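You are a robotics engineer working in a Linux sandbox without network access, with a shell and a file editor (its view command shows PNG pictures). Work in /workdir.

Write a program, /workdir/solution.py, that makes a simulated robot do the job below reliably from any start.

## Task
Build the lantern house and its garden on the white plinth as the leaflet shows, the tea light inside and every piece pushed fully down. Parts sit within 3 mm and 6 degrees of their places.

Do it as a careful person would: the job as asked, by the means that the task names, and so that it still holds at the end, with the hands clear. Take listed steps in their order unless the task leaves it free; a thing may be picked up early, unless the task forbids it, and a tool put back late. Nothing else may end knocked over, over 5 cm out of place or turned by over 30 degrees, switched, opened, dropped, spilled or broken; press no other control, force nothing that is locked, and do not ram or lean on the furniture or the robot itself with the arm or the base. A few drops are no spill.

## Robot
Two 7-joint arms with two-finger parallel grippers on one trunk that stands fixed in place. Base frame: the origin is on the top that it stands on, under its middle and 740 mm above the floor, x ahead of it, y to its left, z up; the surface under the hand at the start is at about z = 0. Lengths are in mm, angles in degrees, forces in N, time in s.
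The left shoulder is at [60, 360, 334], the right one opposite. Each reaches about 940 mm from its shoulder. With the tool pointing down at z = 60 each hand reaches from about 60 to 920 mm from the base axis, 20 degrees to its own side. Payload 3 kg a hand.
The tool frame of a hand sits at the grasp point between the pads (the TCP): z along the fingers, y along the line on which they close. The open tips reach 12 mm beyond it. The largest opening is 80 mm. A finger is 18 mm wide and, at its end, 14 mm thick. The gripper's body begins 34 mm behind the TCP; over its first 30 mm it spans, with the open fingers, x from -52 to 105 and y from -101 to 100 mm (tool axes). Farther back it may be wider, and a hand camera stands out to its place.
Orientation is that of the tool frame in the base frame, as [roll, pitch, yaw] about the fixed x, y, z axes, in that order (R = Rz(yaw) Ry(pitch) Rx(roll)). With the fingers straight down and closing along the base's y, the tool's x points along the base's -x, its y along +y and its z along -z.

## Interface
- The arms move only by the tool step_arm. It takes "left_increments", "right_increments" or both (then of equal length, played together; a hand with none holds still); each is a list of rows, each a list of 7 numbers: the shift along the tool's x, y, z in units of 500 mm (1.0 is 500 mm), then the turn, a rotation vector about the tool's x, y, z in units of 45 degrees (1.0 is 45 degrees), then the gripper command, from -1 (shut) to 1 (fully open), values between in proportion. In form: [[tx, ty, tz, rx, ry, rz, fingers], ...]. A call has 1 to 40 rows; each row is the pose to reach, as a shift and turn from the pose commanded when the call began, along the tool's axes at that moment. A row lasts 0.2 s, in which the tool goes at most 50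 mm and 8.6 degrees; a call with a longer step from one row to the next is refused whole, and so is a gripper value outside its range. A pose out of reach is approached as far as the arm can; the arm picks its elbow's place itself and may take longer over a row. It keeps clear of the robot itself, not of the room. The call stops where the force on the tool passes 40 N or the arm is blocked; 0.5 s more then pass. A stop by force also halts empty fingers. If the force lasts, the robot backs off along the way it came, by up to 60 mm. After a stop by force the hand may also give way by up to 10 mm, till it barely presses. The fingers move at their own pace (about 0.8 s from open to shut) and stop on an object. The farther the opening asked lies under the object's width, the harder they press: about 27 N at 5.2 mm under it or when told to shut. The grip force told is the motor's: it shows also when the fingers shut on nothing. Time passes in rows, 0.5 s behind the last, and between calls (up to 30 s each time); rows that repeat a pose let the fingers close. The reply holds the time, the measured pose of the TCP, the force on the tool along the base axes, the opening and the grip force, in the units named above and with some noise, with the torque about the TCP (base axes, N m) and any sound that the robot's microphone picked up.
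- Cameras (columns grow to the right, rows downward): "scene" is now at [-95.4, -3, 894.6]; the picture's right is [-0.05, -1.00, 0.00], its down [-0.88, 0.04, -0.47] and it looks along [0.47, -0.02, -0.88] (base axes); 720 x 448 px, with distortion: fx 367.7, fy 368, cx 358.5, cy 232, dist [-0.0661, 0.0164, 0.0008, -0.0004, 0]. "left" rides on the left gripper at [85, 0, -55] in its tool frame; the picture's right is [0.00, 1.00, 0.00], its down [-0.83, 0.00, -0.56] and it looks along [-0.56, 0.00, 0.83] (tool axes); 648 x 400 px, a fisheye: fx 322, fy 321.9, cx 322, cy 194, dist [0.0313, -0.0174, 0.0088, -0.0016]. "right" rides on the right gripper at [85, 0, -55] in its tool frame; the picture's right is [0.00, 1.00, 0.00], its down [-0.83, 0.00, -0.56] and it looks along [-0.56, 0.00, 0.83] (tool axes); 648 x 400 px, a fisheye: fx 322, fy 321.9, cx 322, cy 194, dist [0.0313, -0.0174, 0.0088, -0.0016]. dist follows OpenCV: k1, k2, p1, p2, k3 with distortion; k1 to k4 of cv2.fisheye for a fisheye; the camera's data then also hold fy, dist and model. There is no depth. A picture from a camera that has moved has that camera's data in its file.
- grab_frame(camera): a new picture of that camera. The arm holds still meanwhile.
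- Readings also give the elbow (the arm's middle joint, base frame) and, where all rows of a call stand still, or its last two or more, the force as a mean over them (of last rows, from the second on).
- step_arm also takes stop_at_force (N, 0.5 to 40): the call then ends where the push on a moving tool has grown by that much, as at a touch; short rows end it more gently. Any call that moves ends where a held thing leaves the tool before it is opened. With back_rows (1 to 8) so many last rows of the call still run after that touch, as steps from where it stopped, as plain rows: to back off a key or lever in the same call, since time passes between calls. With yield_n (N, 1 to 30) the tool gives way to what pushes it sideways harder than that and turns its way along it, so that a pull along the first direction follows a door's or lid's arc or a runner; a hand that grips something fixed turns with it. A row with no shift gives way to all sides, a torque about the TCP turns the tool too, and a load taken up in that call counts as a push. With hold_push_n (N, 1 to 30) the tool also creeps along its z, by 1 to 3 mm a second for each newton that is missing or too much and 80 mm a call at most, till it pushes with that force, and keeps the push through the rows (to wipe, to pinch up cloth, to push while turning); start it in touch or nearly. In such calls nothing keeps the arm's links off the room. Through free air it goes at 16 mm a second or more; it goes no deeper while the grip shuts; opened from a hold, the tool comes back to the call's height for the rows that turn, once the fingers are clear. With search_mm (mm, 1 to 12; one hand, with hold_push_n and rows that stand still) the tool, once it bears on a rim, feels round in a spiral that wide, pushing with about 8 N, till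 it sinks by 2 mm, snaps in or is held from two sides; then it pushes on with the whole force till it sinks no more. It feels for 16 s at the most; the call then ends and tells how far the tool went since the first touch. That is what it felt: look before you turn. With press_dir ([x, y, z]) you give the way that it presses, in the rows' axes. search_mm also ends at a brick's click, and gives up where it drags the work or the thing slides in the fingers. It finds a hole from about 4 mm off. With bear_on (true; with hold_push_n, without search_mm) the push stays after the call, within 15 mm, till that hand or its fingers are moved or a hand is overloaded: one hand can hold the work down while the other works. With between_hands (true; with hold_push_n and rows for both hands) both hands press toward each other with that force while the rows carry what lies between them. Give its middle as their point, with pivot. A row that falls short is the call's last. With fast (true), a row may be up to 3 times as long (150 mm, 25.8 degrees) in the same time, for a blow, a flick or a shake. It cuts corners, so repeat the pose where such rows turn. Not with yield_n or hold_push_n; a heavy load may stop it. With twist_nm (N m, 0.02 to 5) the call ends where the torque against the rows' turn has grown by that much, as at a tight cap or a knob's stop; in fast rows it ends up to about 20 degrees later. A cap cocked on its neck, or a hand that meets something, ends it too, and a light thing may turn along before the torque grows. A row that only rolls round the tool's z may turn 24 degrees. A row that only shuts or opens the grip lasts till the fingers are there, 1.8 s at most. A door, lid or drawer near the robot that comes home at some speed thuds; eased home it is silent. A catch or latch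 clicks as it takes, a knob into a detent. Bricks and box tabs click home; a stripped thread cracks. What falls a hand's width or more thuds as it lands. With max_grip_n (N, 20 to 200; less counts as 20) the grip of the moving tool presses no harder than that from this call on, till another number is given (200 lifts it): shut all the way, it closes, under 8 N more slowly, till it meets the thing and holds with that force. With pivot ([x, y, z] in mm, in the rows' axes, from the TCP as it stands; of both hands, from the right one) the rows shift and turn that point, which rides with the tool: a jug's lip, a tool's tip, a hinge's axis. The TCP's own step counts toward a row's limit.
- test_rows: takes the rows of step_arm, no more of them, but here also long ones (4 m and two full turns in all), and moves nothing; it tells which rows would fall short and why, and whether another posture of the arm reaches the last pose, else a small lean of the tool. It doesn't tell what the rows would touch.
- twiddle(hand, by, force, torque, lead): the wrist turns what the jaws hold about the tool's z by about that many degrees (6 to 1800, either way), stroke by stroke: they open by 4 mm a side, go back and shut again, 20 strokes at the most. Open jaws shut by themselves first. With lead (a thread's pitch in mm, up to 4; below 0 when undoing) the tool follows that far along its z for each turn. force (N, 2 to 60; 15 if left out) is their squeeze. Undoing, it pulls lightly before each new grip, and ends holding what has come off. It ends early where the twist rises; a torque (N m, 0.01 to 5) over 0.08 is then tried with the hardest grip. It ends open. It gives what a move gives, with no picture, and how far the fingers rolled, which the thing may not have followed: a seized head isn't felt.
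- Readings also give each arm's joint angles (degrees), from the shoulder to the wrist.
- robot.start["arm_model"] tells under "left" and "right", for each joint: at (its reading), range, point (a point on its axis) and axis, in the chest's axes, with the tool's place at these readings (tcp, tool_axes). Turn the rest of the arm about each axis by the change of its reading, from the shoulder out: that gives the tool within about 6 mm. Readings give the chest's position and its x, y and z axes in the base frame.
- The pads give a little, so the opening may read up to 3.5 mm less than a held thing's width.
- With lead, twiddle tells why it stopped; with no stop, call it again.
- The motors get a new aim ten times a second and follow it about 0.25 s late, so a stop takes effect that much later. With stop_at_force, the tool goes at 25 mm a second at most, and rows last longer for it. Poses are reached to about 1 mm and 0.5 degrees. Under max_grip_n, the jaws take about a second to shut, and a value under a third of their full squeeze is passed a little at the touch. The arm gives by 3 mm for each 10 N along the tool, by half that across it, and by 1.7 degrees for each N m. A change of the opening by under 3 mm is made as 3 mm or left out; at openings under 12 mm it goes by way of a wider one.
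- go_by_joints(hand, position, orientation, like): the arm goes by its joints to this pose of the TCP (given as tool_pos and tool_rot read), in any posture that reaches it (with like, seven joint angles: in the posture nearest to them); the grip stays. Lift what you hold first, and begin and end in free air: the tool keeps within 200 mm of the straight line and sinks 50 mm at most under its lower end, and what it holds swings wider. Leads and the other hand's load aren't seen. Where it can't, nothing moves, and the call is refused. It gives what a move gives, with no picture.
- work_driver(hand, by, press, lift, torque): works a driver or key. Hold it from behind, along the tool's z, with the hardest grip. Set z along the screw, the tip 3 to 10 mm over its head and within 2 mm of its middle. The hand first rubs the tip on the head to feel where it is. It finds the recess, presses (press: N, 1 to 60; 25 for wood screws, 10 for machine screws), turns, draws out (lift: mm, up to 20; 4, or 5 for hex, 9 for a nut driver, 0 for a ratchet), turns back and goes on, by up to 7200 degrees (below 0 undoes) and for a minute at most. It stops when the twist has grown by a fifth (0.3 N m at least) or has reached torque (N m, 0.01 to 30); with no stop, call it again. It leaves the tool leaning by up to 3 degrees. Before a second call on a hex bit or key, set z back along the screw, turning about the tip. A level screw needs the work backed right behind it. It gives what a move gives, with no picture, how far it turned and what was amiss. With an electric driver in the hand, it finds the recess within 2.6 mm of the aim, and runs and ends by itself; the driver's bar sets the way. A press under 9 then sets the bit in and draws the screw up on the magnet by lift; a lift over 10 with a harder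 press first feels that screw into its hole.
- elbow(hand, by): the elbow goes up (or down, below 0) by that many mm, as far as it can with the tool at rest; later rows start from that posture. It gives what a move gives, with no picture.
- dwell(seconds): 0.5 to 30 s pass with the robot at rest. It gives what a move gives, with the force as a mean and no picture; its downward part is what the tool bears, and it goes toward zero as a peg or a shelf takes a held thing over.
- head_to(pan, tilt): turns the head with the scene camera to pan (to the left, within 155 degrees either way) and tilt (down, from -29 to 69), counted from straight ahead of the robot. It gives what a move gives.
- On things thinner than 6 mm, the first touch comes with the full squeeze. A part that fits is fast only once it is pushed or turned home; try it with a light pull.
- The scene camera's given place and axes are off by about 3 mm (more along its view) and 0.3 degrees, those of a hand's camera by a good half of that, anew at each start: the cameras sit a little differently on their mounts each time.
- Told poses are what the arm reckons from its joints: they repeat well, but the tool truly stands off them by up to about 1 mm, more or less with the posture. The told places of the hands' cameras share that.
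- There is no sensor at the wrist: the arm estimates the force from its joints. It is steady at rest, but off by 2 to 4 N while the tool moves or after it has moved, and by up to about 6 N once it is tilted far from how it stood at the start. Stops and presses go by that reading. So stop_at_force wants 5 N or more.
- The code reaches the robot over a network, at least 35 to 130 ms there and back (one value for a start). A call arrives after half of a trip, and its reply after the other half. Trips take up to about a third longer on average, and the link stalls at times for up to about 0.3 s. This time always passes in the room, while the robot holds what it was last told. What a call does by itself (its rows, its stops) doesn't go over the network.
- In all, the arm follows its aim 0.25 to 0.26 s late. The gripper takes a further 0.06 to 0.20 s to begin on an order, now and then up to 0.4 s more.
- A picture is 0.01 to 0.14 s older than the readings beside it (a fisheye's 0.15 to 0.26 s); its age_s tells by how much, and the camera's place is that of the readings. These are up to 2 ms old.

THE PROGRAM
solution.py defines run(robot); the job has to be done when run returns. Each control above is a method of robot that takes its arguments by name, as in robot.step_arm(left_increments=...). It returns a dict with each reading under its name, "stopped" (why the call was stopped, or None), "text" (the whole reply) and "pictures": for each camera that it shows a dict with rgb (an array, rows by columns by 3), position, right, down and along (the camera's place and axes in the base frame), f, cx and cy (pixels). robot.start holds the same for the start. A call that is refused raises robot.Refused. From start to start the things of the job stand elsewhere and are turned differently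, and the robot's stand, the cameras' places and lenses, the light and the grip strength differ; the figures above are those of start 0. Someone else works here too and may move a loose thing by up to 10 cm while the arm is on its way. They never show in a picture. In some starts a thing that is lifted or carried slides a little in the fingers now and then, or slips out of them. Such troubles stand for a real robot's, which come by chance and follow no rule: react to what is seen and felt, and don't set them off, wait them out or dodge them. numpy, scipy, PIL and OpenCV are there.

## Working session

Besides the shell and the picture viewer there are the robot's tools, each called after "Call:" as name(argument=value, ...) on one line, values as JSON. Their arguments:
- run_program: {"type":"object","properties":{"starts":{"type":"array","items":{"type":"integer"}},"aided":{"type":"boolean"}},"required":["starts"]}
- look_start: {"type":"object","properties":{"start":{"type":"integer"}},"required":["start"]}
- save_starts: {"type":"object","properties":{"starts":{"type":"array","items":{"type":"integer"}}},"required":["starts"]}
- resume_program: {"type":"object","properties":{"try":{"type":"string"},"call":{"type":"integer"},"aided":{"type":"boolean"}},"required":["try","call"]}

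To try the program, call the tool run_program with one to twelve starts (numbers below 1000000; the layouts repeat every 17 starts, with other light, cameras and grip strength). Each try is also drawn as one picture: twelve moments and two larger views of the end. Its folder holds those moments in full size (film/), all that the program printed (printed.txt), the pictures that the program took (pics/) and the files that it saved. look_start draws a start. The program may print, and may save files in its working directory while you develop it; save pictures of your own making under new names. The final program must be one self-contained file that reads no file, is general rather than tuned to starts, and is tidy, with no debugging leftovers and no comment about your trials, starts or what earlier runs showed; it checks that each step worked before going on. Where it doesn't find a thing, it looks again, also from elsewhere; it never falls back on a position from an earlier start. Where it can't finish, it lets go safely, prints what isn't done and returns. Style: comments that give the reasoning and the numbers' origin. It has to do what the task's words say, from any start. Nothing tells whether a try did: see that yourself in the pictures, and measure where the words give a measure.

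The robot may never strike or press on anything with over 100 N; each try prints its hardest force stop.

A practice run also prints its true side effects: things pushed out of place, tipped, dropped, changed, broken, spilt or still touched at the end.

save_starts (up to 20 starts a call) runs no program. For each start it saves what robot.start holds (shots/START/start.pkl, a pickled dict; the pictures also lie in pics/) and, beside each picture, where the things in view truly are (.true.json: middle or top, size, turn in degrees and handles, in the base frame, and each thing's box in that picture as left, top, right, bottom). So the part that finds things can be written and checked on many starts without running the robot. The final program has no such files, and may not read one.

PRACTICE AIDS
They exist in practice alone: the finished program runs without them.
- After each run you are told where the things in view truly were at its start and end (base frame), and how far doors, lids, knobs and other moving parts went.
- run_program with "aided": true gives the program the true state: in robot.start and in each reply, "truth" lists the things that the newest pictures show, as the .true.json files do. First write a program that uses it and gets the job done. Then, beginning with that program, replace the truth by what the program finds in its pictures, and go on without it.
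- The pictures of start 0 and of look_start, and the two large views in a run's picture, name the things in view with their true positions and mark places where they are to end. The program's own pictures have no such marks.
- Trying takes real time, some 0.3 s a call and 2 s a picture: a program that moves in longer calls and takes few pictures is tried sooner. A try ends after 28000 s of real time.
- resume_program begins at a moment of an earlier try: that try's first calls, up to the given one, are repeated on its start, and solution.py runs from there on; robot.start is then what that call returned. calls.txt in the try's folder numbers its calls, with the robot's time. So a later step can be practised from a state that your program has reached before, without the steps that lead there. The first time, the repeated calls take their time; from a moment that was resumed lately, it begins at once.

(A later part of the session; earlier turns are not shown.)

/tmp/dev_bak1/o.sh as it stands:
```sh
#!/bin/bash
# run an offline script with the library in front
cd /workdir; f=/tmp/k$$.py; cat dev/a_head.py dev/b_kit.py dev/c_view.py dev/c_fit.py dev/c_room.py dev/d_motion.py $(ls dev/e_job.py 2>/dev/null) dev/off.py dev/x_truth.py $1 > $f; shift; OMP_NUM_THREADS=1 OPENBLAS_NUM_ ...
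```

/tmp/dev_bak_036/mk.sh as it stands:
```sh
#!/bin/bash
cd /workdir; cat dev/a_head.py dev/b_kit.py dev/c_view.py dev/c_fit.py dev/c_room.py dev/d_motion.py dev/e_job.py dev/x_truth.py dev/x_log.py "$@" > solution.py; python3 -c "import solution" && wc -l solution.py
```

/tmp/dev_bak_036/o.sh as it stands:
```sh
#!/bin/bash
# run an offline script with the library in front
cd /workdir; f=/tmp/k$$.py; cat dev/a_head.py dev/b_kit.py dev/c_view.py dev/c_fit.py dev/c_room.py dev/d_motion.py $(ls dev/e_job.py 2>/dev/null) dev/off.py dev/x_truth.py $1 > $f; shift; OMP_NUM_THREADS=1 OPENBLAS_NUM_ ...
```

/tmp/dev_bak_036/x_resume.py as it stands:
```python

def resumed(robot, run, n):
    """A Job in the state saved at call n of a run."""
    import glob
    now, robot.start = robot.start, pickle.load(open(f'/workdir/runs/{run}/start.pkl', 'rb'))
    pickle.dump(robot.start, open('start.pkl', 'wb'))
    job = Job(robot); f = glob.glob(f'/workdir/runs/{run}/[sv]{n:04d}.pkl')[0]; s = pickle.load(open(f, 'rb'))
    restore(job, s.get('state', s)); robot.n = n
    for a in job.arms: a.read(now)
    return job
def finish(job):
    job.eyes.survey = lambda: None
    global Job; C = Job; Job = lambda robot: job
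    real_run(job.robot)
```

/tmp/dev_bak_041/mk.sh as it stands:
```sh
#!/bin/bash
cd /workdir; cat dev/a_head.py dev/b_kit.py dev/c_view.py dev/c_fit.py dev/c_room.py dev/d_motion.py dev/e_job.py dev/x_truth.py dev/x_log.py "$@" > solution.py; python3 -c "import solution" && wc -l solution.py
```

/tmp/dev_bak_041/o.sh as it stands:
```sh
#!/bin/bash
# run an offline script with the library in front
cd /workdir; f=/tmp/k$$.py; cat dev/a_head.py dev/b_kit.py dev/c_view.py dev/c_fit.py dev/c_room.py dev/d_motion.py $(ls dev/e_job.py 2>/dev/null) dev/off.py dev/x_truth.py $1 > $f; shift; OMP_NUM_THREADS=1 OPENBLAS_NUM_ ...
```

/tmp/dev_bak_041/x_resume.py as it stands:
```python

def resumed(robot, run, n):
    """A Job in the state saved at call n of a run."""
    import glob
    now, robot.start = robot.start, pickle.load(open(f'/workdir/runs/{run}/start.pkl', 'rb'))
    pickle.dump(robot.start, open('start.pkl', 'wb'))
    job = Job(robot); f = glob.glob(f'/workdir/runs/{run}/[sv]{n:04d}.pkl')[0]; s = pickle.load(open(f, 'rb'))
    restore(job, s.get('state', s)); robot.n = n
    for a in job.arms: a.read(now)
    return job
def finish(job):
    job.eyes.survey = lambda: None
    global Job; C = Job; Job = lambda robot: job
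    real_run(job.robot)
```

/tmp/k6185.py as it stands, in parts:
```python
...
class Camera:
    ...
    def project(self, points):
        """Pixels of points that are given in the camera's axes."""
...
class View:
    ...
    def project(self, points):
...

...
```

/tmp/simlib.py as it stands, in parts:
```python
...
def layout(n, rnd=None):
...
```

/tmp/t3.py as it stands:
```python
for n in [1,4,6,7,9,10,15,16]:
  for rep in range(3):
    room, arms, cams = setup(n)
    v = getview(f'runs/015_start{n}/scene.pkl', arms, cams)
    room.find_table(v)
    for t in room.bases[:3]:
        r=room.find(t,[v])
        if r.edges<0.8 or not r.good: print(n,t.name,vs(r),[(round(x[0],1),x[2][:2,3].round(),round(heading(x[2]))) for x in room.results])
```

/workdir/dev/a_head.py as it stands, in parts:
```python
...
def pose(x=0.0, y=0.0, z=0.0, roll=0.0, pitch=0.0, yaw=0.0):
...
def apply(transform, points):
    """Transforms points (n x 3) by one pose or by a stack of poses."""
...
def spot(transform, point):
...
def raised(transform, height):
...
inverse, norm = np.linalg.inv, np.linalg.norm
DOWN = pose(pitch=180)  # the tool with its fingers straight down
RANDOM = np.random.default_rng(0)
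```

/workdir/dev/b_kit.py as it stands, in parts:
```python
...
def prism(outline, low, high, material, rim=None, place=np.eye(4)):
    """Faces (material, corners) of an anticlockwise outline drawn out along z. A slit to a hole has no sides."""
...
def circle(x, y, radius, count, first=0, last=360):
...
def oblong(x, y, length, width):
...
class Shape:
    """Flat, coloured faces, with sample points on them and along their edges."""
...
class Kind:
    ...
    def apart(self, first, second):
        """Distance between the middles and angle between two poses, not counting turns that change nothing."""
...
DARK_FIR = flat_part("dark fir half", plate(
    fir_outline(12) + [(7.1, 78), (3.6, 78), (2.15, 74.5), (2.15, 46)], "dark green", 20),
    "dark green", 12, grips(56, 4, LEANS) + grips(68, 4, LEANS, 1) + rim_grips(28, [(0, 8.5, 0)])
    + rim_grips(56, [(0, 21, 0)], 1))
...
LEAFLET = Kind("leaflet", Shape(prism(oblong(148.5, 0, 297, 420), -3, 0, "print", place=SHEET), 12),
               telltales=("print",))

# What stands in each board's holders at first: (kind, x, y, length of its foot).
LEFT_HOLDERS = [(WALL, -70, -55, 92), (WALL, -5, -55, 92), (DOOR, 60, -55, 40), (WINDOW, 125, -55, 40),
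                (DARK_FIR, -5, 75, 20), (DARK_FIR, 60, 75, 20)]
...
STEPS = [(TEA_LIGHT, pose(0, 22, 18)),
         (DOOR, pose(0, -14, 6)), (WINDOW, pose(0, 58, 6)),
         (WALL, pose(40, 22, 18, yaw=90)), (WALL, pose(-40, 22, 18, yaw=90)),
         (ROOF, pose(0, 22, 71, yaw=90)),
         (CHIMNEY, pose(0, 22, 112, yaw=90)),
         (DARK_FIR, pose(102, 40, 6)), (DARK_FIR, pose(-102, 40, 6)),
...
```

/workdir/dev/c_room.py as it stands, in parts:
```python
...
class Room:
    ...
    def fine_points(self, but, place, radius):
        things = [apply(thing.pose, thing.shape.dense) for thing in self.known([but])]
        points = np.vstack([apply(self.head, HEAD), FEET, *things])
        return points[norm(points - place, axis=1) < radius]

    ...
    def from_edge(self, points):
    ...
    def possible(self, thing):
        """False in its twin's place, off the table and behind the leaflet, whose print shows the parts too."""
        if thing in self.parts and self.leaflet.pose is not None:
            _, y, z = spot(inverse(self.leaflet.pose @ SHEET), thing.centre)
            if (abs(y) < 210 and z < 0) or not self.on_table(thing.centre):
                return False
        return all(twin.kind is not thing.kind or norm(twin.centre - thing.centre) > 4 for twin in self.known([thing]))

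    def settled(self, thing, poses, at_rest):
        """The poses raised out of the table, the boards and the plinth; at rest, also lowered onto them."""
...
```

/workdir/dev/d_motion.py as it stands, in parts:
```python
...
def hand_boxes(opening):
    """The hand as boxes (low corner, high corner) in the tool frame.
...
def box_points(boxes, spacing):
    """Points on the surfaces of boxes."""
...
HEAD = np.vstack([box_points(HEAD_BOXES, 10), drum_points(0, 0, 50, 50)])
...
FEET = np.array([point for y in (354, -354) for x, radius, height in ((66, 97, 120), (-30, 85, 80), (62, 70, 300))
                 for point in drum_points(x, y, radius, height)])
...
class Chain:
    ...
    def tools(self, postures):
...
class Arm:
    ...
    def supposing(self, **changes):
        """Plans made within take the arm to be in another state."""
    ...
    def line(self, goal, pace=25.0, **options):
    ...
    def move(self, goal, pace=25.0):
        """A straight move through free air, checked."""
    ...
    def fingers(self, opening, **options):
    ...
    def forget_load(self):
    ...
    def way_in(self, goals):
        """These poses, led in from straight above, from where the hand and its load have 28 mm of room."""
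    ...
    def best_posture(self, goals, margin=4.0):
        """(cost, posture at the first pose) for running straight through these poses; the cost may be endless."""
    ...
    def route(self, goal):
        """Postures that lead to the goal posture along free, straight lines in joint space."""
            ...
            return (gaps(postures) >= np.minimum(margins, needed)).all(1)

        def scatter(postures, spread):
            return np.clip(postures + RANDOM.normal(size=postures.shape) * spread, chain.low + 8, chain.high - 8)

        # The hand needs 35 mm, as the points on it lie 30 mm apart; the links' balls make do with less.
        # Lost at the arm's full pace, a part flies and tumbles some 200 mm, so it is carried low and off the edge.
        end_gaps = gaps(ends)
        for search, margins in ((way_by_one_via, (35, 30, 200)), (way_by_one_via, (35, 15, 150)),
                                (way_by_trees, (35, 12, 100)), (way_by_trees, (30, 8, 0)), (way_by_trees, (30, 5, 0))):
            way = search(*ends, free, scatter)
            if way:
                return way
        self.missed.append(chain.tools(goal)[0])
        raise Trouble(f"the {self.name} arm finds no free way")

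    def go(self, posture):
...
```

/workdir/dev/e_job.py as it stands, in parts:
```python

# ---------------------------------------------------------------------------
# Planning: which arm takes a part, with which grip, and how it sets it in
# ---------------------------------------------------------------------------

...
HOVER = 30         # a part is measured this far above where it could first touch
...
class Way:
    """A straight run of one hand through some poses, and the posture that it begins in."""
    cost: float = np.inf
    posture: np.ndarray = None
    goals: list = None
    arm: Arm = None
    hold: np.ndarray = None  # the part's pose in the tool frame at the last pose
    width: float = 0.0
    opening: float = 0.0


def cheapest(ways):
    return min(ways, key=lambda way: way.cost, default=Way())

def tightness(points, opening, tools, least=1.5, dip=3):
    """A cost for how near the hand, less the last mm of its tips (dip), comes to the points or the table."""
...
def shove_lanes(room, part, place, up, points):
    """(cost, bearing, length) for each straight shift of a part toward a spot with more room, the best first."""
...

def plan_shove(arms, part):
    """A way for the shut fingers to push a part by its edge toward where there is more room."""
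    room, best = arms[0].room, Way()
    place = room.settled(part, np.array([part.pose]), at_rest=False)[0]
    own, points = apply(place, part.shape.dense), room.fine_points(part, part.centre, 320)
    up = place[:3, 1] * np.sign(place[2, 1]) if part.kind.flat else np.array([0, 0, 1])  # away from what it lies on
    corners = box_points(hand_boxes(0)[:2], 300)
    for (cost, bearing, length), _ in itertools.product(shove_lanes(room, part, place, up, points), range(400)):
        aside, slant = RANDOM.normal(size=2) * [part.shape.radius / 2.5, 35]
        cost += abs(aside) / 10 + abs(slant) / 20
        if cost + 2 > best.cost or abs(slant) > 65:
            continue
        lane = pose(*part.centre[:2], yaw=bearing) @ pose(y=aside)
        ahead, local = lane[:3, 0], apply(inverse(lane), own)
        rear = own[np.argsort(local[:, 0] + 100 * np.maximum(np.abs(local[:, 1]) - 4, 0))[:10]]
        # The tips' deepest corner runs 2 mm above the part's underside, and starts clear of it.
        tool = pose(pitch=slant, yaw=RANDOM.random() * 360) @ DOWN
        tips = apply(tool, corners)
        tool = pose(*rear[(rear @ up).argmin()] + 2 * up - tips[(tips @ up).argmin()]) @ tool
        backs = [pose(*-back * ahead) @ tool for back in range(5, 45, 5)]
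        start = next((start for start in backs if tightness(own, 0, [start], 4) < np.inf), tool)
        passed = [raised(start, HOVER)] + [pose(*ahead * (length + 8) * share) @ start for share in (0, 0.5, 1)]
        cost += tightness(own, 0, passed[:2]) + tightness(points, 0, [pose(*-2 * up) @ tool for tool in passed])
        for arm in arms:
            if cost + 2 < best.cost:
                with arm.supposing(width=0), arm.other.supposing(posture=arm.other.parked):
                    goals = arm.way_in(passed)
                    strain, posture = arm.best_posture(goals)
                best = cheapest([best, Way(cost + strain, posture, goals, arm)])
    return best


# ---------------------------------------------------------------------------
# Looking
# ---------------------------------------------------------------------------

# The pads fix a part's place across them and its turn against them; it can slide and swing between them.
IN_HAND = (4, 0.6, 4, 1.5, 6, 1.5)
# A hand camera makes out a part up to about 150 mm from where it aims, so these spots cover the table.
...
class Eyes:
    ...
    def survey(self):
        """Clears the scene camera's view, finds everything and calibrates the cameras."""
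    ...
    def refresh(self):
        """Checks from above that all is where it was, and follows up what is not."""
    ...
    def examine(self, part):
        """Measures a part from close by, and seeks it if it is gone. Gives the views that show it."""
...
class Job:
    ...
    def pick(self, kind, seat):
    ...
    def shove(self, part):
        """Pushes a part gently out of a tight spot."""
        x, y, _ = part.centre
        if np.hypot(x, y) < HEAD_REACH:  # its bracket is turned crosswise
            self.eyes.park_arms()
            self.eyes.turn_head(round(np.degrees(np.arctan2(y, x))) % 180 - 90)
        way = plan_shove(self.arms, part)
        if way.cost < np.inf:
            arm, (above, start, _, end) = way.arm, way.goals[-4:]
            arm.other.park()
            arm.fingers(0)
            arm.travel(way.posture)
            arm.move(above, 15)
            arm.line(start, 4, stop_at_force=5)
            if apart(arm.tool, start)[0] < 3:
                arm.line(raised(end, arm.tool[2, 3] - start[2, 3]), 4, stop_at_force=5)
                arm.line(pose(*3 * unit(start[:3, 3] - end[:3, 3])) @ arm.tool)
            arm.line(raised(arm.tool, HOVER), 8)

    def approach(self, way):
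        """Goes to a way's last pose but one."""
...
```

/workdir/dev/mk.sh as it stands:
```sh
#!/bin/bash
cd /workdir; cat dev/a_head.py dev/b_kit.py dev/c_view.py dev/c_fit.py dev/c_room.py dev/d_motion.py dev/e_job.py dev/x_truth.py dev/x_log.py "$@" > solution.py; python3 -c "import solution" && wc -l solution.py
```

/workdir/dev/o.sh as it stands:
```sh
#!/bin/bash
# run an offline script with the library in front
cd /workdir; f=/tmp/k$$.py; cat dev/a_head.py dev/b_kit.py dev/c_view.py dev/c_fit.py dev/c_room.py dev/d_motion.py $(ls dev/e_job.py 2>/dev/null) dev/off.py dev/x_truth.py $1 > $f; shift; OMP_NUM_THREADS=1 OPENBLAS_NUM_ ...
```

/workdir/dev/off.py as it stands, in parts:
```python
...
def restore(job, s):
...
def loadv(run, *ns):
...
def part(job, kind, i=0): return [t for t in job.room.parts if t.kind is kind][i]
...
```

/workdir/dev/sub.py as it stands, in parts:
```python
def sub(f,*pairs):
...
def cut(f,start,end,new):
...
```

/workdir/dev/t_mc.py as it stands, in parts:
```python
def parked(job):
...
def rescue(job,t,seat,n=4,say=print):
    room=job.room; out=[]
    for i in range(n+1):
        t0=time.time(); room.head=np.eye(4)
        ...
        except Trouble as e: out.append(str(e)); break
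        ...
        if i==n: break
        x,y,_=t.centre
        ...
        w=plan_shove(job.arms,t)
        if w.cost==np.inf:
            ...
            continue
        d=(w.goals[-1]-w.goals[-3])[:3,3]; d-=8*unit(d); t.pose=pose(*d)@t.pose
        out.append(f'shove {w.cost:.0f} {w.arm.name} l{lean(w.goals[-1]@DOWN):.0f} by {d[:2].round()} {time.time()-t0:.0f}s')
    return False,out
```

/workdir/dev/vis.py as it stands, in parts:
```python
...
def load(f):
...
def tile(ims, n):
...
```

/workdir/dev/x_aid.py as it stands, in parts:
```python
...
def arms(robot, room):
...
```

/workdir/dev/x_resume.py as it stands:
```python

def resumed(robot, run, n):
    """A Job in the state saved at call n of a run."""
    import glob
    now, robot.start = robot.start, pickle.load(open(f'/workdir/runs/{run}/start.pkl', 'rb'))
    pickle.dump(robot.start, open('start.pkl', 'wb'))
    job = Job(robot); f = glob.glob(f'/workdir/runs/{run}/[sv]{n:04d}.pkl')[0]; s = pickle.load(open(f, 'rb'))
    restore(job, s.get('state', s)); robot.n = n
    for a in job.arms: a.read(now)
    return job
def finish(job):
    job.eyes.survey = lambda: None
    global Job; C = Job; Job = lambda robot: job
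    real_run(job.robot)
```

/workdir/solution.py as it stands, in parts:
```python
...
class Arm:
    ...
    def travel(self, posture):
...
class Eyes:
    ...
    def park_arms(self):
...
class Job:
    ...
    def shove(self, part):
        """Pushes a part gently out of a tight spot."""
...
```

```bash
cd /workdir; sed -n '/take w/,$p' runs/045_start0/log.txt | grep -v "  locate\*\|^OFF" | cut -c1-200; cat /tmp/ra.txt /tmp/rb.txt | cut -c1-200
```

```text
  #68 take w 3.8 [s0.50 c0.96 g0.57 e0.64]
    #74 REFUSED go_by_joints: it found no way there; nothing moved
REFUSED left [ 89.9   5.4 -92.1 144.5  67.8  87.   64.8] [ 54.4 -18.1 -19.3 158.2  71.3  63.8  36.1] [ -9.7 -40.7  -7.5 145.4  -5.   75.2   0.9]
  locate dark fir half [92, 96] True [s0.98 c0.87 g0.84 e0.83] [212.8 115.8   1.5] yaw -179 lean 90 TRUE d [ 0.8  1.3 -0.5] tilt 90 [6.5] 0.1s
  locate dark fir half [101, 105] True [s0.98 c0.88 g0.86 e0.82] [212.8 115.8   1.6] yaw -179 lean 90 TRUE d [ 0.8  1.3 -0.4] tilt 90 [6.4] 0.1s
RES 30 0 [  1. -20.] [ -0.9 -39.4   0.8] [0.7 2.6 6.4] 0.6 None
  locate dark fir half [117, 122] True [s0.98 c0.86 g0.83 e0.83] [213.1  94.8   2.1] yaw -179 lean 90 TRUE d [0.1 0.3 0.1] tilt 90 [6.4] 0.1s
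    #128 step_arm ['stopped in row 5 (left hand): the force on the tool passed its limit at 40 N (the readings are from after the ']
    #129 step_arm ['stopped in row 10 (left hand): the force on the tool passed its limit at 40 N (the readings are from after the']
RES 0 139 [-2. 14.] [-1.1 36.   0.8] [-0.5 -0.2 -0.6] 0.3 stopped in row 10 (left hand): the force on the tool passed its limit at 40 N (the readings are from after the stop); the commanded pose is no
  locate dark fir half [134, 137] True [s0.98 c0.89 g0.87 e0.91] [211.7 108.7   1.3] yaw -179 lean 90 TRUE d [ 0.7  0.2 -0.7] tilt 90 [6.9] 0.1s
    #143 step_arm ['stopped in row 7 (left hand): the force on the tool passed its limit at 40 N (the readings are from after the ']
RES -17 90 [ 1. -7.] [ -0.3 -15.8   0.9] [-0.4  0.2  1.2] 1.0 stopped in row 7 (left hand): the force on the tool passed its limit at 40 N (the readings are from after the stop); the commanded pose is
  locate dark fir half [148, 152] True [s0.98 c0.87 g0.84 e0.83] [212.6 102.1   1.7] yaw -179 lean 90 TRUE d [ 0.6  0.6 -0.3] tilt 90 [6.4] 0.1s
RES 22 135 [ -2. -32.] [  0.1 -40.3  -0.1] [1.6 1.9 6.3] 0.2 None
  locate dark fir half [164, 168] True [s0.99 c0.85 g0.83 e0.85] [210.5  70.3   2. ] yaw -179 lean 90 TRUE d [0.5 0.8 0. ] tilt 90 [6.5] 0.1s
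RES -42 180 [ 2. 31.] [ 2.3 40.1 -0.1] [-0.1 -5.5  6.6] 0.2 None
  locate dark fir half [181, 186] True [s0.98 c0.88 g0.86 e0.82] [212.5 101.2   1.9] yaw -178 lean 90 TRUE d [ 0.5  0.7 -0.1] tilt 90 [6.5] 0.1s
    #193 step_arm ['stopped in row 5 (left hand): the force on the tool passed its limit at 40 N (the readings are from after the ']
RES -8 135 [ 1. -8.] [ -0.4 -12.3   0.5] [-0.1 -1.4  1. ] 0.6 stopped in row 5 (left hand): the force on the tool passed its limit at 40 N (the readings are from after the stop); the commanded pose is
done
0 ~ ~
missing tea light 2
2 ~ pickR19 pickR15
4 chimR15 darkR12 paleR16 pickR13 ~ ~ ~
6 tea R11 ~ ~ ~ pickR11
8 ~ pickR10 ~
10 ~ chimR10 paleR13 ~ pickR28 ~ ~ ~ ~ H pickR12 ~ ~
13 tea R11 sideL12 chimR10 ~ darkL11 ~ ~ paleR52 PASS_ON PASS_ON PASS_ON ~ pickR14 ~ snowR22 PASS_ON ~
15 tea L18 ~ sideR56 PASS_ON PASS_ON ~ ~ pickR12 ~
1 chiminf SHOVE <there was no room to grip the chimney> chiminf SHOVE <there was no room to grip the chimney> chiminf SHOVE <there was no room to grip the chimney> FAIL snowL22 PASS_ON
3 ~ pickR26 ~ ~ ~ <the right arm finds no free way> pickL10 ~ ~
5 tea R25 PASS_ON pickL13 ~ ~ pickL10
7 pickR11 pickR18 ~
9 tea L10 ~ sideL14 ~ ~ pickR14 ~ snowR22 ~ ~
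12 chiminf SHOVE <there was no room to grip the chimney> chiminf SHOVE <there was no room to grip the chimney> chiminf SHOVE <there was no room to grip the chimney> FAIL pickR10 pickR12
14 ~ pickR20 ~ pickL10 ~ ~ ~ ~ snowL26 PASS_ON
16 darkL11 ~ snowR18 PASS_ON
```

```bash
cd /workdir; cat > /tmp/ex.py <<'E'
REC=[r for k in sys.argv[1] for r in pickle.load(open(f'/tmp/rec{k}.pkl','rb'))]
JB={}; rnd=np.random.default_rng(1); OUT=[]
def bad(room,P):
    x,y,_=apply(inverse(room.leaflet.pose),P).T
    return ((room.from_edge(P)<45)*1.0 + (room.from_edge(P)>=45)*np.minimum(1,.5*((x>-15)&(np.abs(y)<250))+.5*((x>140)&(np.abs(y)<250))
       +.6*(np.hypot(np.maximum(P[:,0]-60,0),np.abs(P[:,1])-360)<125)+.3*(np.hypot(P[:,0],P[:,1])<90)+.3*(P[:,0]<40)))
for N,s,name,goal in REC:
    job=JB.setdefault(N,None) or layout(N); JB[N]=job; restore(job,s); arm=job.arms[name=='right']
    t0=time.time()
    try: way=[arm.posture]+arm.route(goal)
    except Trouble: OUT.append((N,arm.load.name,0,0,0,0,time.time()-t0,0)); print('none',N,arm.load.name); continue
    dt=time.time()-t0
    Q=np.vstack([np.linspace(a,b,int(np.abs(b-a).max()/2)+2) for a,b in zip(way,way[1:])]); P=arm.chain.tools(Q)[:,:3,3]
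    V=np.gradient(P,axis=0)*37/2; Lnd=np.repeat(P+V*1.3*np.sqrt(2*P[:,2:]/9810),30,0); Lnd[:,:2]+=rnd.normal(size=(len(Lnd),2))*(.2*np.repeat(P[:,2:],30,0))
    OUT.append((N,arm.load.name,bad(job.room,Lnd).mean(),len(Q)*2/37,P[:,2].mean(),len(way)-1,dt,norm(np.diff(P,axis=0),axis=1).sum()))
A=np.array([o[2:] for o in OUT]); print(len(A),'mean risk, secs, z, legs, cpu, mm',(A.mean(0)*[100,1,1,1,1,1]),'time-weighted',(A[:,0]@A[:,1]/A[:,1].sum()).round(3),'max cpu',A[:,4].max().round(1))
for o in sorted(OUT,key=lambda o:-o[2]*o[3])[:8]: print(o[:2],np.array(o[2:]))
E
cat /tmp/simlib.py /tmp/ex.py > /tmp/r2.py; dev/o.sh /tmp/r2.py a > /tmp/ra.txt 2>&1 & dev/o.sh /tmp/r2.py b > /tmp/rb.txt 2>&1; wait; cat /tmp/ra.txt /tmp/rb.txt | cut -c1-200
```

```text
missing tea light 2
118 mean risk, secs, z, legs, cpu, mm [  2.28   3.07 184.19   2.03   0.47 540.13] time-weighted 0.028 max cpu 4.1
(10, 'picket fence') [   0.15    6.81  255.94    3.      4.05 1643.59]
(0, 'pale fir half') [  0.21   3.46 270.88   3.     1.35 976.21]
(6, 'dark fir half') [   0.09    7.73  265.22    4.      1.03 1241.25]
(15, 'pale fir half') [  0.1    5.3  177.33   3.     1.19 626.48]
(10, 'picket fence') [   0.05   10.49  216.48    7.      2.05 1798.31]
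(13, 'pale fir half') [  0.13   3.08 262.28   1.     0.03 354.03]
(8, 'picket fence') [   0.09    4.16  227.9     3.      1.02 1007.17]
(15, 'dark fir half') [  0.07   5.08 222.21   3.     1.56 850.19]
116 mean risk, secs, z, legs, cpu, mm [  1.66   2.9  175.49   1.91   0.31 495.98] time-weighted 0.022 max cpu 2.7
(3, 'picket fence') [   0.17    5.3   261.61    3.      1.72 1151.15]
(9, 'snowman') [   0.09    9.24  264.62    4.      2.05 1118.71]
(9, 'side wall') [   0.15    5.62  235.27    5.      1.44 1546.24]
(9, 'tea light') [   0.08    7.84  187.58    6.      2.74 1481.23]
(3, 'pale fir half') [  0.07   5.35 151.02   3.     1.9  546.84]
(14, 'snowman') [  0.09   3.46 221.2    2.     0.09 649.91]
(5, 'picket fence') [  0.03   8.22 199.22   2.     0.93 696.15]
(12, 'roof') [  0.12   1.68 241.64   2.     0.18 544.74]
```

```bash
cd /workdir; cat dev/sub.py; diff -q dev /tmp/dev_bak_041; PYTHONPATH=dev python3 - <<'E'
from sub import *
sub('d_motion.py',("""        for search, margins in ((way_by_one_via, (35, 30, 200)), (way_by_one_via, (35, 15, 150)),
                                (way_by_trees, (35, 12, 100)), (way_by_trees, (30, 8, 0)), (way_by_trees, (30, 5, 0))):
""","""        for search, margins in ((way_by_one_via, (35, 30, 220)), (way_by_one_via, (35, 15, 190)),
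                                (way_by_trees, (35, 12, 170)), (way_by_trees, (35, 10, 100)),
                                (way_by_trees, (30, 8, 0)), (way_by_trees, (30, 5, 0))):
"""))
E
dev/o.sh /tmp/r2.py a > /tmp/ra.txt 2>&1 & dev/o.sh /tmp/r2.py b > /tmp/rb.txt 2>&1; wait; cat /tmp/ra.txt /tmp/rb.txt | cut -c1-200
```

```text
def sub(f,*pairs):
    s=open('/workdir/dev/'+f).read()
    for a,b in pairs:
        assert a in s,(f,a); s=s.replace(a,b)
    open('/workdir/dev/'+f,'w').write(s)
def cut(f,start,end,new):
    s=open('/workdir/dev/'+f).read(); a=s.index(start); b=s.index(end,a) if end else len(s)
    open('/workdir/dev/'+f,'w').write(s[:a]+new+s[b:])
missing tea light 2
118 mean risk, secs, z, legs, cpu, mm [  1.89   2.96 179.22   1.99   0.41 496.38] time-weighted 0.021 max cpu 3.4
(6, 'picket fence') [  0.18   4.49 248.18   3.     1.41 933.94]
(8, 'pale fir half') [  0.11   5.95 231.19   3.     1.37 864.55]
(13, 'pale fir half') [  0.06   8.16 187.29   2.     1.04 649.03]
(0, 'dark fir half') [  0.11   3.73 187.95   3.     2.12 668.41]
(13, 'pale fir half') [  0.13   3.08 262.28   1.     0.02 354.03]
(15, 'pale fir half') [  0.05   7.41 191.41   3.     1.17 870.13]
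(6, 'picket fence') [  0.11   3.08 192.67   3.     0.93 952.81]
(0, 'side wall') [  0.12   2.32 234.53   2.     0.15 555.38]
116 mean risk, secs, z, legs, cpu, mm [  1.04   2.86 169.67   1.88   0.28 468.83] time-weighted 0.012 max cpu 2.0
(9, 'dark fir half') [   0.09    6.05  234.46    3.      1.09 1034.66]
(9, 'side wall') [  0.15   3.84 234.1    3.     0.97 808.1 ]
(3, 'picket fence') [  0.06   5.51 213.19   4.     0.89 965.12]
(3, 'picket fence') [   0.04    7.46  273.18    3.      1.99 1098.89]
(3, 'pale fir half') [  0.04   5.73 214.47   3.     1.79 936.19]
(3, 'roof') [  0.09   2.16 207.8    2.     0.33 426.12]
(3, 'dark fir half') [  0.06   3.24 230.44   2.     0.19 721.97]
(5, 'picket fence') [  0.02   8.76 172.27   2.     0.91 699.1 ]
```

```bash
cd /workdir; PYTHONPATH=dev python3 - <<'E'
from sub import *
sub('e_job.py',("""    opening: float = 0.0


def cheapest""","""    opening: float = 0.0
    drags: bool = False      # whether the fingers bear on a part all along the last stretch


def cheapest"""))
cut('e_job.py','def plan_shove(','\n\n# ------','''def plan_shove(arms, part):
    """A way for the shut fingers to push a part by its edge, or drag a plate by its face, toward more room."""
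    room, best = arms[0].room, Way()
    place = room.settled(part, np.array([part.pose]), at_rest=False)[0]
    own, middle = apply(place, part.shape.dense), spot(place, part.shape.centre)
    up = place[:3, 1] * np.sign(place[2, 1]) if part.kind.flat else np.array([0, 0, 1])  # away from what it lies on
    points, corners = room.fine_points(part, middle, 320), box_points(hand_boxes(0)[:2], 300)
    for (cost, bearing, length), _ in itertools.product(shove_lanes(room, part, place, up, points), range(400)):
        aside, slant = RANDOM.normal(size=2) * [part.shape.radius / 2.5, 35]
        # Nearly upright fingers chatter as they drag. Slanted ones take a level plate along for half their way or more.
        drags = part.kind.flat and up[2] > 0.95 and abs(slant) > 25 and RANDOM.random() < 0.5
        cost += abs(aside) / 10 + abs(slant) / 20 + 8 * drags
        if cost + 2 > best.cost or abs(slant) > 65:
            continue
        lane = pose(*middle[:2], yaw=bearing) @ pose(y=aside)
        ahead, local = lane[:3, 0], apply(inverse(lane), own)
        rear = own[np.argsort(local[:, 0] + 100 * np.maximum(np.abs(local[:, 1]) - 4, 0))[:10]]
        rear = rear[(rear @ up).argmin()]
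        # The tips' deepest edge runs 2 mm above the part's underside and starts clear of it, or starts on its face.
        tool = pose(pitch=slant, yaw=RANDOM.random() * 360) @ DOWN
        tips = apply(tool, corners)
        tool = pose(*rear + 2 * up - tips[tips @ up < (tips @ up).min() + 0.5].mean(0)) @ tool
        if drags:
            start = pose(*(middle - rear) / 2 + up) @ tool
        else:
            backs = [pose(*-back * ahead) @ tool for back in range(5, 45, 5)]
            start = next((start for start in backs if tightness(own, 0, [start], 4) < np.inf), tool)
            cost += tightness(own, 0, [raised(start, HOVER), start])
        passed = [raised(start, HOVER)] + [pose(*ahead * (length + 8) * share) @ start for share in (0, 0.5, 1)]
        cost += tightness(points, 0, [pose(*-2 * up) @ tool for tool in passed])
        for arm in arms:
            if cost + 2 < best.cost:
                with arm.supposing(width=0), arm.other.supposing(posture=arm.other.parked):
                    goals = arm.way_in(passed)
                    strain, posture = arm.best_posture(goals)
                best = cheapest([best, Way(cost + strain, posture, goals, arm, drags=drags)])
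    return best
''')
sub('e_job.py',("""            arm.line(start, 4, stop_at_force=5)
            if apart(arm.tool, start)[0] < 3:
""","""            arm.line(raised(start, -2 * way.drags), 2, stop_at_force=5)
            if way.drags and apart(arm.tool, start)[0] < 3:
                arm.line(end @ inverse(start) @ arm.tool, 4, hold_push_n=6, press_dir=(-start[2, :3]).tolist())
            elif apart(arm.tool, start)[0] < 3:
"""))
sub('b_kit.py',("""               telltales=("print",))
""","""               telltales=("print",))
# Its stand has a foot plate, which is mostly hidden and so counts only as an obstacle.
LEAFLET_FOOT = Shape(prism(oblong(96.5, 0, 193, 420), 0, 8, "unknown"), 12)
"""))
sub('c_room.py',("""        points = np.vstack([apply(self.head, HEAD), FEET, *things])
""","""        if self.leaflet.pose is not None:
            things.append(apply(self.leaflet.pose, LEAFLET_FOOT.dense))
        points = np.vstack([apply(self.head, HEAD), FEET, *things])
"""))
E
cat > /tmp/tt.py <<'E'
ims=[]
job,V=loadv('041_start98',445,514)
room=job.room
for v in V:
    im=cv2.resize(cv2.cvtColor(np.uint8(255*(v.raw/255)**.6),cv2.COLOR_RGB2BGR),None,fx=3,fy=3,interpolation=cv2.INTER_CUBIC)
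    P=LEAFLET_FOOT.edge_point; P=P[P[:,1]>150]
    px=(v.project(apply(room.leaflet.pose,P))+.5)*3-.5
    for q in px: cv2.circle(im,tuple(np.int32(q.round()).tolist()),1,(0,0,255),-1)
    ims.append(cv2.getRectSubPix(im,(680,520),tuple(px.mean(0).tolist())))
cv2.imwrite('/tmp/a.png',tile(ims,2))
for run,n in (('041_start98',448),('041_start98',514),('043_start98',461)):
    job,V=loadv(run,n); parked(job)
    t=[p for p in job.room.parts if p.kind is DARK_FIR and p.base is None][0]
    print(t.centre, rescue(job,t,STEPS[8][1]),flush=True)
E
sed -i "s/by {d\[:2\].round()}/{\"drag\"*int(w.drags)} by {d[:2].round()}/" dev/t_mc.py; cat dev/t_mc.py /tmp/tt.py > /tmp/t3.py; dev/o.sh /tmp/t3.py
```

```text
[590.02 180.26   2.12] (True, ['shove 45 left l24  by [15. -1.] 20s', 'shove 46 left l25 drag by [ 9. 29.] 14s', 'shove 40 left l21  by [ 1. 25.] 20s', 'shove 17 left l20  by [-13.  59.] 8s', 'pick 23 left w28 l0 2s'])
[594.3  182.08   1.85] (False, ['shove 43 left l15  by [15. -4.] 22s', 'no shove 12s', 'no shove 13s'])
[661.79 204.25   1.65] (False, ['no shove 66s', 'no shove 62s'])
```

View /tmp/a.png

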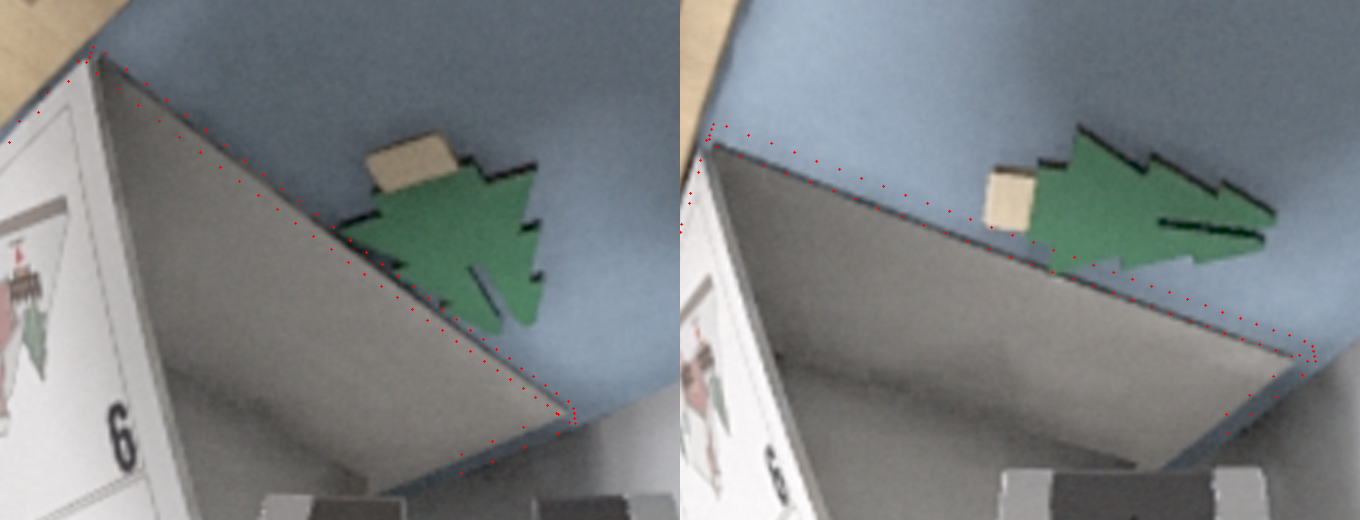

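```bash
cd /workdir; PYTHONPATH=dev python3 - <<'E'
from sub import *
sub('b_kit.py',('193, 420), 0, 8,','193, 420), 0, 4,'))
sub('e_job.py',("""        # Nearly upright fingers chatter as they drag. Slanted ones take a level plate along for half their way or more.
        drags = part.kind.flat and up[2] > 0.95 and abs(slant) > 25 and RANDOM.random() < 0.5
        cost += abs(aside) / 10 + abs(slant) / 20 + 8 * drags
""","""        # A level plate follows dragging fingers for half their way or more. Nearly upright, they chatter as they go.
        drags = part.kind.flat and up[2] > 0.95 and RANDOM.random() < 0.5
        cost += abs(aside) / 10 + abs(slant) / 20 + drags * max(6, 12 - abs(slant) / 4)
"""))
E
dev/o.sh /tmp/t3.py
```

```text
[590.02 180.26   2.12] (True, ['no shove 15s', 'shove 26 left l24 drag by [21. 67.] 6s', 'shove 18 left l23  by [ 2. 60.] 13s', 'pick 21 left w28 l0 3s'])
[594.3  182.08   1.85] (False, ['shove 48 left l18 drag by [18. 18.] 18s', 'shove 49 left l44 drag by [-11. -11.] 23s', 'shove 49 left l19 drag by [13.  8.] 16s', 'no shove 19s'])
[661.79 204.25   1.65] (False, ['no shove 60s', 'no shove 56s'])
```

```bash
cd /workdir; PYTHONPATH=dev python3 - <<'E'
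from sub import *
sub('e_job.py',("""            start = pose(*(middle - rear) / 2 + up) @ tool
""","""            start = pose(*(middle - rear - 2 * up) * RANDOM.uniform(0.8, 1.7) + 2 * up) @ tool
"""),("""        aside, slant = RANDOM.normal(size=2) * [part.shape.radius / 2.5, 35]
""","""        aside, roll, slant = RANDOM.normal(size=3) * [part.shape.radius / 2.5, 8, 35]
"""),("""        cost += abs(aside) / 10 + abs(slant) / 20 + drags""","""        cost += abs(aside) / 10 + abs(roll) / 10 + abs(slant) / 20 + drags"""),
("""pose(pitch=slant, yaw=RANDOM.random() * 360) @ DOWN""","""pose(roll=roll, pitch=slant, yaw=RANDOM.random() * 360) @ DOWN"""))
E
dev/o.sh /tmp/t3.py
```

```text
[590.02 180.26   2.12] (True, ['shove 23 left l27 drag by [ 3. 70.] 5s', 'shove 15 left l13  by [22. 12.] 5s', 'pick 20 left w28 l0 3s'])
[594.3  182.08   1.85] (True, ['shove 27 left l30 drag by [-0. 70.] 6s', 'shove 16 left l10  by [15. 58.] 5s', 'pick 20 left w28 l1 3s'])
[661.79 204.25   1.65] (False, ['no shove 51s', 'no shove 53s'])
```

```bash
cd /workdir; cat > /tmp/x_drag.py <<'E'

def experiment(robot):
    job = Job(robot); room = job.room; job.eyes.survey(); job.eyes.refresh()
    STEPS[:] = STEPS[7:9]
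    arm = job.pick(*STEPS[0]); t = arm.load
    for out in range(262, 330, 6):
        ways = []
        for yaw, x, slant in itertools.product((0, 90, 180, 270), (60, 80, 100), (15, 25)):
            goal = room.leaflet.pose @ pose(x, out, 85, roll=-slant) @ pose(yaw=yaw) @ DOWN
            goals = arm.way_in([raised(goal, 30), goal])
            if tightness(room.fine_points(t, goal[:3, 3], 400), 40, goals, 5) < np.inf: ways.append(Way(*arm.best_posture(goals), goals, arm))
        way = cheapest(ways)
        if way.cost < np.inf: break
    job.approach(way); arm.move(way.goals[-1], 10); arm.forget_load(); arm.fingers(40); arm.move(way.goals[0], 10)
    job.eyes.examine(t)
    finish(job)
E
dev/mk.sh dev/x_resume.py /tmp/x_drag.py
```

```text
2430 solution.py
```

Call:
run_program(starts=[0,13], aided=true)

```text
start 0: the program ran to its end; ended at 643 s after 279 calls; force stops 0; side effects: none; picture: runs/046_start0/film.png
truly, at the start (base frame, mm): house plinth middle [409.0, 40.0, 11.0], turned -89.0 degrees; battery tea light middle [175.0, 249.0, 19.0], turned 171.0 degrees; door gable middle [440.0, 295.0, 62.0], turned -90.0 degrees; window gable middle [505.0, 295.0, 62.0], turned -90.0 degrees; side wall middle [310.0, 295.0, 36.0], turned -90.0 degrees; dark fir half middle [375.0, 425.0, 47.0], turned -90.0 degrees; pale fir half middle [440.0, -335.0, 48.0], turned -90.0 degrees; picket fence middle [310.0, -335.0, 28.0], turned -90.0 degrees; side wall middle [375.0, 295.0, 36.0], turned -90.0 degrees; dark fir half middle [440.0, 425.0, 47.0], turned -90.0 degrees; pale fir half middle [500.0, -335.0, 48.0], turned -90.0 degrees; picket fence middle [370.0, -335.0, 28.0], turned -90.0 degrees; house roof middle [429.0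, -200.0, 41.0], turned 50.0 degrees; brick chimney middle [314.0, -252.0, 30.0], turned -168.0 degrees; wooden snowman middle [317.0, -137.0, 42.0], turned 46.0 degrees; house leaflet middle [630.0, 45.0, 133.0], turned -90.0 degrees
truly, at the end (base frame, mm): house plinth middle [409.0, 40.0, 11.0], turned -89.0 degrees; battery tea light middle [175.0, 249.0, 19.0], turned 171.0 degrees; door gable middle [440.0, 295.0, 62.0], turned -90.0 degrees; window gable middle [505.0, 295.0, 62.0], turned -90.0 degrees; side wall middle [310.0, 295.0, 36.0], turned -90.0 degrees; dark fir half middle [595.0, 246.0, 24.0], turned 90.0 degrees; pale fir half middle [440.0, -335.0, 48.0], turned -90.0 degrees; picket fence middle [310.0, -335.0, 28.0], turned -90.0 degrees; side wall middle [375.0, 295.0, 36.0], turned -90.0 degrees; dark fir half middle [440.0, 425.0, 47.0], turned -90.0 degrees; pale fir half middle [500.0, -335.0, 48.0], turned -90.0 degrees; picket fence middle [370.0, -335.0, 28.0], turned -90.0 degrees; house roof middle [429.0, -200.0, 41.0], turned 50.0 degrees; brick chimney middle [314.0, -252.0, 30.0], turned -168.0 degrees; wooden snowman middle [317.0, -137.0, 42.0], turned 46.0 degrees; parts board middle [380.0, -260.0, 10.0], turned -90.0 degrees
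<run_path>.Trouble: the dark fir half is not to be seen

start 13: the program ran to its end; ended at 390 s after 195 calls; force stops 0; side effects: none; picture: runs/046_start13/film.png
truly, at the start (base frame, mm): house plinth middle [246.0, -112.0, 11.0], turned -173.0 degrees; battery tea light middle [209.0, 236.0, 27.0], turned -177.0 degrees; door gable middle [390.0, 195.0, 62.0], turned -90.0 degrees; window gable middle [455.0, 195.0, 62.0], turned -90.0 degrees; side wall middle [260.0, 195.0, 36.0], turned -90.0 degrees; dark fir half middle [325.0, 325.0, 47.0], turned -90.0 degrees; pale fir half middle [403.0, -484.0, 48.0], turned -86.0 degrees; picket fence middle [274.0, -493.0, 28.0], turned -86.0 degrees; side wall middle [325.0, 195.0, 36.0], turned -90.0 degrees; dark fir half middle [390.0, 325.0, 47.0], turned -90.0 degrees; pale fir half middle [463.0, -480.0, 48.0], turned -86.0 degrees; picket fence middle [333.0, -489.0, 28.0], turned -86.0 degrees; house roof middle [370.0, -362.0, 41.0], turned -109.0 degrees; brick chimney middle [262.0, -393.0, 30.0], turned -86.0 degrees; wooden snowman middle [257.0, -328.0, 43.0], turned -86.0 degrees; house leaflet middle [580.0, -55.0, 133.0], turned -90.0 degrees
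truly, at the end (base frame, mm): house plinth middle [246.0, -112.0, 11.0], turned -173.0 degrees; battery tea light middle [209.0, 236.0, 27.0], turned -177.0 degrees; door gable middle [390.0, 195.0, 62.0], turned -90.0 degrees; window gable middle [455.0, 195.0, 62.0], turned -90.0 degrees; side wall middle [260.0, 195.0, 36.0], turned -90.0 degrees; dark fir half middle [150.0, -164.0, 45.0], turned 7.0 degrees; pale fir half middle [403.0, -484.0, 48.0], turned -86.0 degrees; picket fence middle [274.0, -493.0, 28.0], turned -86.0 degrees; side wall middle [325.0, 195.0, 36.0], turned -90.0 degrees; dark fir half middle [353.0, -140.0, 45.0], turned -173.0 degrees; pale fir half middle [463.0, -480.0, 48.0], turned -86.0 degrees; picket fence middle [333.0, -489.0, 28.0], turned -86.0 degrees; house roof middle [370.0, -362.0, 41.0], turned -109.0 degrees; brick chimney middle [262.0, -393.0, 30.0], turned -86.0 degrees; wooden snowman middle [257.0, -328.0, 43.0], turned -86.0 degrees; parts board middle [338.0, -413.0, 10.0], turned -86.0 degrees
The lantern house and its garden are built.
```

```bash
cd /workdir; for r in runs/046_*; do echo $r; sed -n '/take w/,$p' $r/log.txt | grep -v "  locate\*\|^OFF\|  pass\|^      #\|REFUSED" | cut -c1-170; done
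```

```text
runs/046_start0
  #69 take w 3.8 [s0.48 c0.99 g0.37 e0.69]
  locate dark fir half [239, 242] False [s0.48 c0.47 g-0.29 e0.49] [ 519.4 -340.6   32.9] yaw -27 lean 102 TRUE d [ -75.1 -586.8    9. ] tilt 107 [1.9 1.9] 0.3s
Traceback (most recent call last):
  File "solution.py", line 2396, in run
    try: globals().get('experiment', real_run)(spy)
         ~~~~~~~~~~~~~~~~~~~~~~~~~~~~~~~~~~~~~^^^^^
  File "solution.py", line 2429, in experiment
    job.eyes.examine(t)
    ~~~~~~~~~~~~~~~~^^^
  File "solution.py", line 1891, in examine
    return (part.pose is not None and self.track(part)) or self.find(part)
                                                           ~~~~~~~~~^^^^^^
  File "solution.py", line 1921, in find
    raise Trouble(f"the {thing.name} is not to be seen")
<run_path>.Trouble: the dark fir half is not to be seen
runs/046_start13
  #86 take w 3.8 [s0.44 c0.95 g0.41 e0.67]
  locate dark fir half [98, 101] True [s0.96 c0.84 g0.81 e0.88] [566.6 195.3  32.7] yaw -90 lean 46 TRUE d [ 0.6 -1.1 -0.7] tilt 46 [6.1] 0.1s
== #101 dark fir half t=224.9 cpu=67
  locate dark fir half [107, 110] True [s0.96 c0.78 g0.71 e0.94] [566.5 195.9  33.4] yaw -91 lean 46 TRUE d [ 0.5 -0.5  0. ] tilt 46 [6.3] 0.1s
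  plan 4.6 ('left', 4, 24, 0, 2) 1.1s
  locate dark fir half [107, 110, 116] True [s0.97 c0.74 g0.68 e0.84] [566.5 195.8  33.5] yaw -91 lean 46 TRUE d [ 0.5 -0.6  0.2] tilt 46 [5.5] 0.1s
  #119 take w 3.8 [s0.47 c0.30 g0.29 e0.56]
  hold dark fir half [129, 130] [s0.74 c0.87 g0.75 e0.92] [-0.4  0.5 -0.3  0.1  0.2  0.2] w 3.8 TRUE d [-0.2 -0.1 -0.2] tilt 0 dyaw -0.4
  confirm dark fir half [139, 140] True [s0.81 c0.84 g0.70 e0.89] [-0.2  0.  -0.  -0.  -0.   0.1] 0.2 TRUE d [ 0.2 -0.8 -0.1] tilt 0 dyaw 0.1
== #141 dark fir half t=295.9 cpu=78
  locate dark fir half [148] True [s0.87 c0.75 g0.53 e0.81] [-0.   0.6  0.   0.  -0.   0.2] 0.6 TRUE d [ 0.6 -0.5 -0. ] tilt 0 dyaw 0.3
  plan 4.2 ('left', 4, 24, 0, 3) 2.7s
  locate dark fir half [148, 153] True [s0.88 c0.72 g0.45 e0.73] [ 0.4 -0.4  0.3  0.   0.  -0.2] 0.7 TRUE d [ 0.7 -0.5 -0.1] tilt 0 dyaw -0.1
  #156 take w 3.8 [s0.50 c0.71 g0.29 e0.58]
  hold dark fir half [165, 166] [s0.64 c0.92 g0.80 e0.93] [0.5 0.4 0.  0.1 0.4 0.1] w 3.8 TRUE d [-0.1 -1.  -0.2] tilt 0 dyaw 0.1
  confirm dark fir half [177, 178] True [s0.88 c0.86 g0.73 e0.95] [-0.4  0.1  0.  -0.  -0.   0.4] 0.4 TRUE d [-0.  -0.6 -0.1] tilt 0 dyaw 0.3
  confirm dark fir half [185, 188, 191, 194] True [s0.87 c0.78 g0.65 e0.92] [-0.4 -0.1 -0.   0.   0.   0.2] 0.4 TRUE d [ 1.4 -0.6 -0.1] tilt 0 dyaw 0.2
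  confirm dark fir half [185, 188, 191, 194] True [s0.86 c0.78 g0.67 e0.89] [-0.3  0.1 -0.   0.  -0.   0.2] 0.3 TRUE d [ 0.7 -0.  -0.1] tilt 0 dyaw 0.2
The lantern house and its garden are built.
```

```bash
cd /workdir; PYTHONPATH=dev python3 - <<'E'
from sub import *
sub('c_room.py',("if (abs(y) < 210 and z < 0) or","if (z < 0 and abs(y) < 210 + z / 3) or"))
E
cat > /tmp/x_drag2.py <<'E'

def experiment(robot):
    job = Job(robot); room = job.room; job.eyes.survey(); job.eyes.refresh()
    arm = job.pick(*STEPS[7]); t = arm.load
    goal = pose(215, 70, 90, yaw=0) @ DOWN @ pose(roll=20)
    arm.travel(arm.best_posture([raised(goal, 100), goal])[1]); arm.move(goal, 10); arm.forget_load(); arm.fingers(70); arm.move(raised(goal, 100), 10)
    for _ in range(3):
        job.eyes.examine(t); job.shove(t); job.eyes.park_arms()
    job.eyes.examine(t)
    print('done')
E
dev/mk.sh /tmp/x_drag2.py; sed -i 's/up\[2\] > 0.95 and RANDOM.random() < 0.5/up[2] > 0.95/' solution.py
```

```text
2410 solution.py
```

Call:
run_program(starts=[0], aided=true)

```text
start 0: the program ran to its end; ended at 356 s after 149 calls; force stops 1, the hardest at 40 N; side effects: none; picture: runs/047_start0/film.png
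truly, at the start (base frame, mm): house plinth middle [409.0, 40.0, 11.0], turned -89.0 degrees; battery tea light middle [175.0, 249.0, 19.0], turned 171.0 degrees; door gable middle [440.0, 295.0, 62.0], turned -90.0 degrees; window gable middle [505.0, 295.0, 62.0], turned -90.0 degrees; side wall middle [310.0, 295.0, 36.0], turned -90.0 degrees; dark fir half middle [375.0, 425.0, 47.0], turned -90.0 degrees; pale fir half middle [440.0, -335.0, 48.0], turned -90.0 degrees; picket fence middle [310.0, -335.0, 28.0], turned -90.0 degrees; side wall middle [375.0, 295.0, 36.0], turned -90.0 degrees; dark fir half middle [440.0, 425.0, 47.0], turned -90.0 degrees; pale fir half middle [500.0, -335.0, 48.0], turned -90.0 degrees; picket fence middle [370.0, -335.0, 28.0], turned -90.0 degrees; house roof middle [429.0, -200.0, 41.0], turned 50.0 degrees; brick chimney middle [314.0, -252.0, 30.0], turned -168.0 degrees; wooden snowman middle [317.0, -137.0, 42.0], turned 46.0 degrees; house leaflet middle [630.0, 45.0, 133.0], turned -90.0 degrees
truly, at the end (base frame, mm): house plinth middle [409.0, 40.0, 11.0], turned -89.0 degrees; battery tea light middle [175.0, 249.0, 19.0], turned 171.0 degrees; door gable middle [441.0, 295.0, 62.0], turned -90.0 degrees; window gable middle [506.0, 295.0, 62.0], turned -90.0 degrees; side wall middle [311.0, 295.0, 36.0], turned -90.0 degrees; dark fir half middle [200.0, 73.0, 2.0], turned -2.0 degrees; pale fir half middle [440.0, -335.0, 48.0], turned -90.0 degrees; picket fence middle [310.0, -335.0, 28.0], turned -90.0 degrees; side wall middle [376.0, 295.0, 36.0], turned -90.0 degrees; dark fir half middle [441.0, 425.0, 47.0], turned -90.0 degrees; pale fir half middle [500.0, -335.0, 48.0], turned -90.0 degrees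; picket fence middle [370.0, -335.0, 28.0], turned -90.0 degrees; house roof middle [429.0, -200.0, 41.0], turned 50.0 degrees; brick chimney middle [314.0, -252.0, 30.0], turned -168.0 degrees; wooden snowman middle [317.0, -137.0, 42.0], turned 46.0 degrees; parts board middle [381.0, 350.0, 10.0], turned -90.0 degrees
done
```

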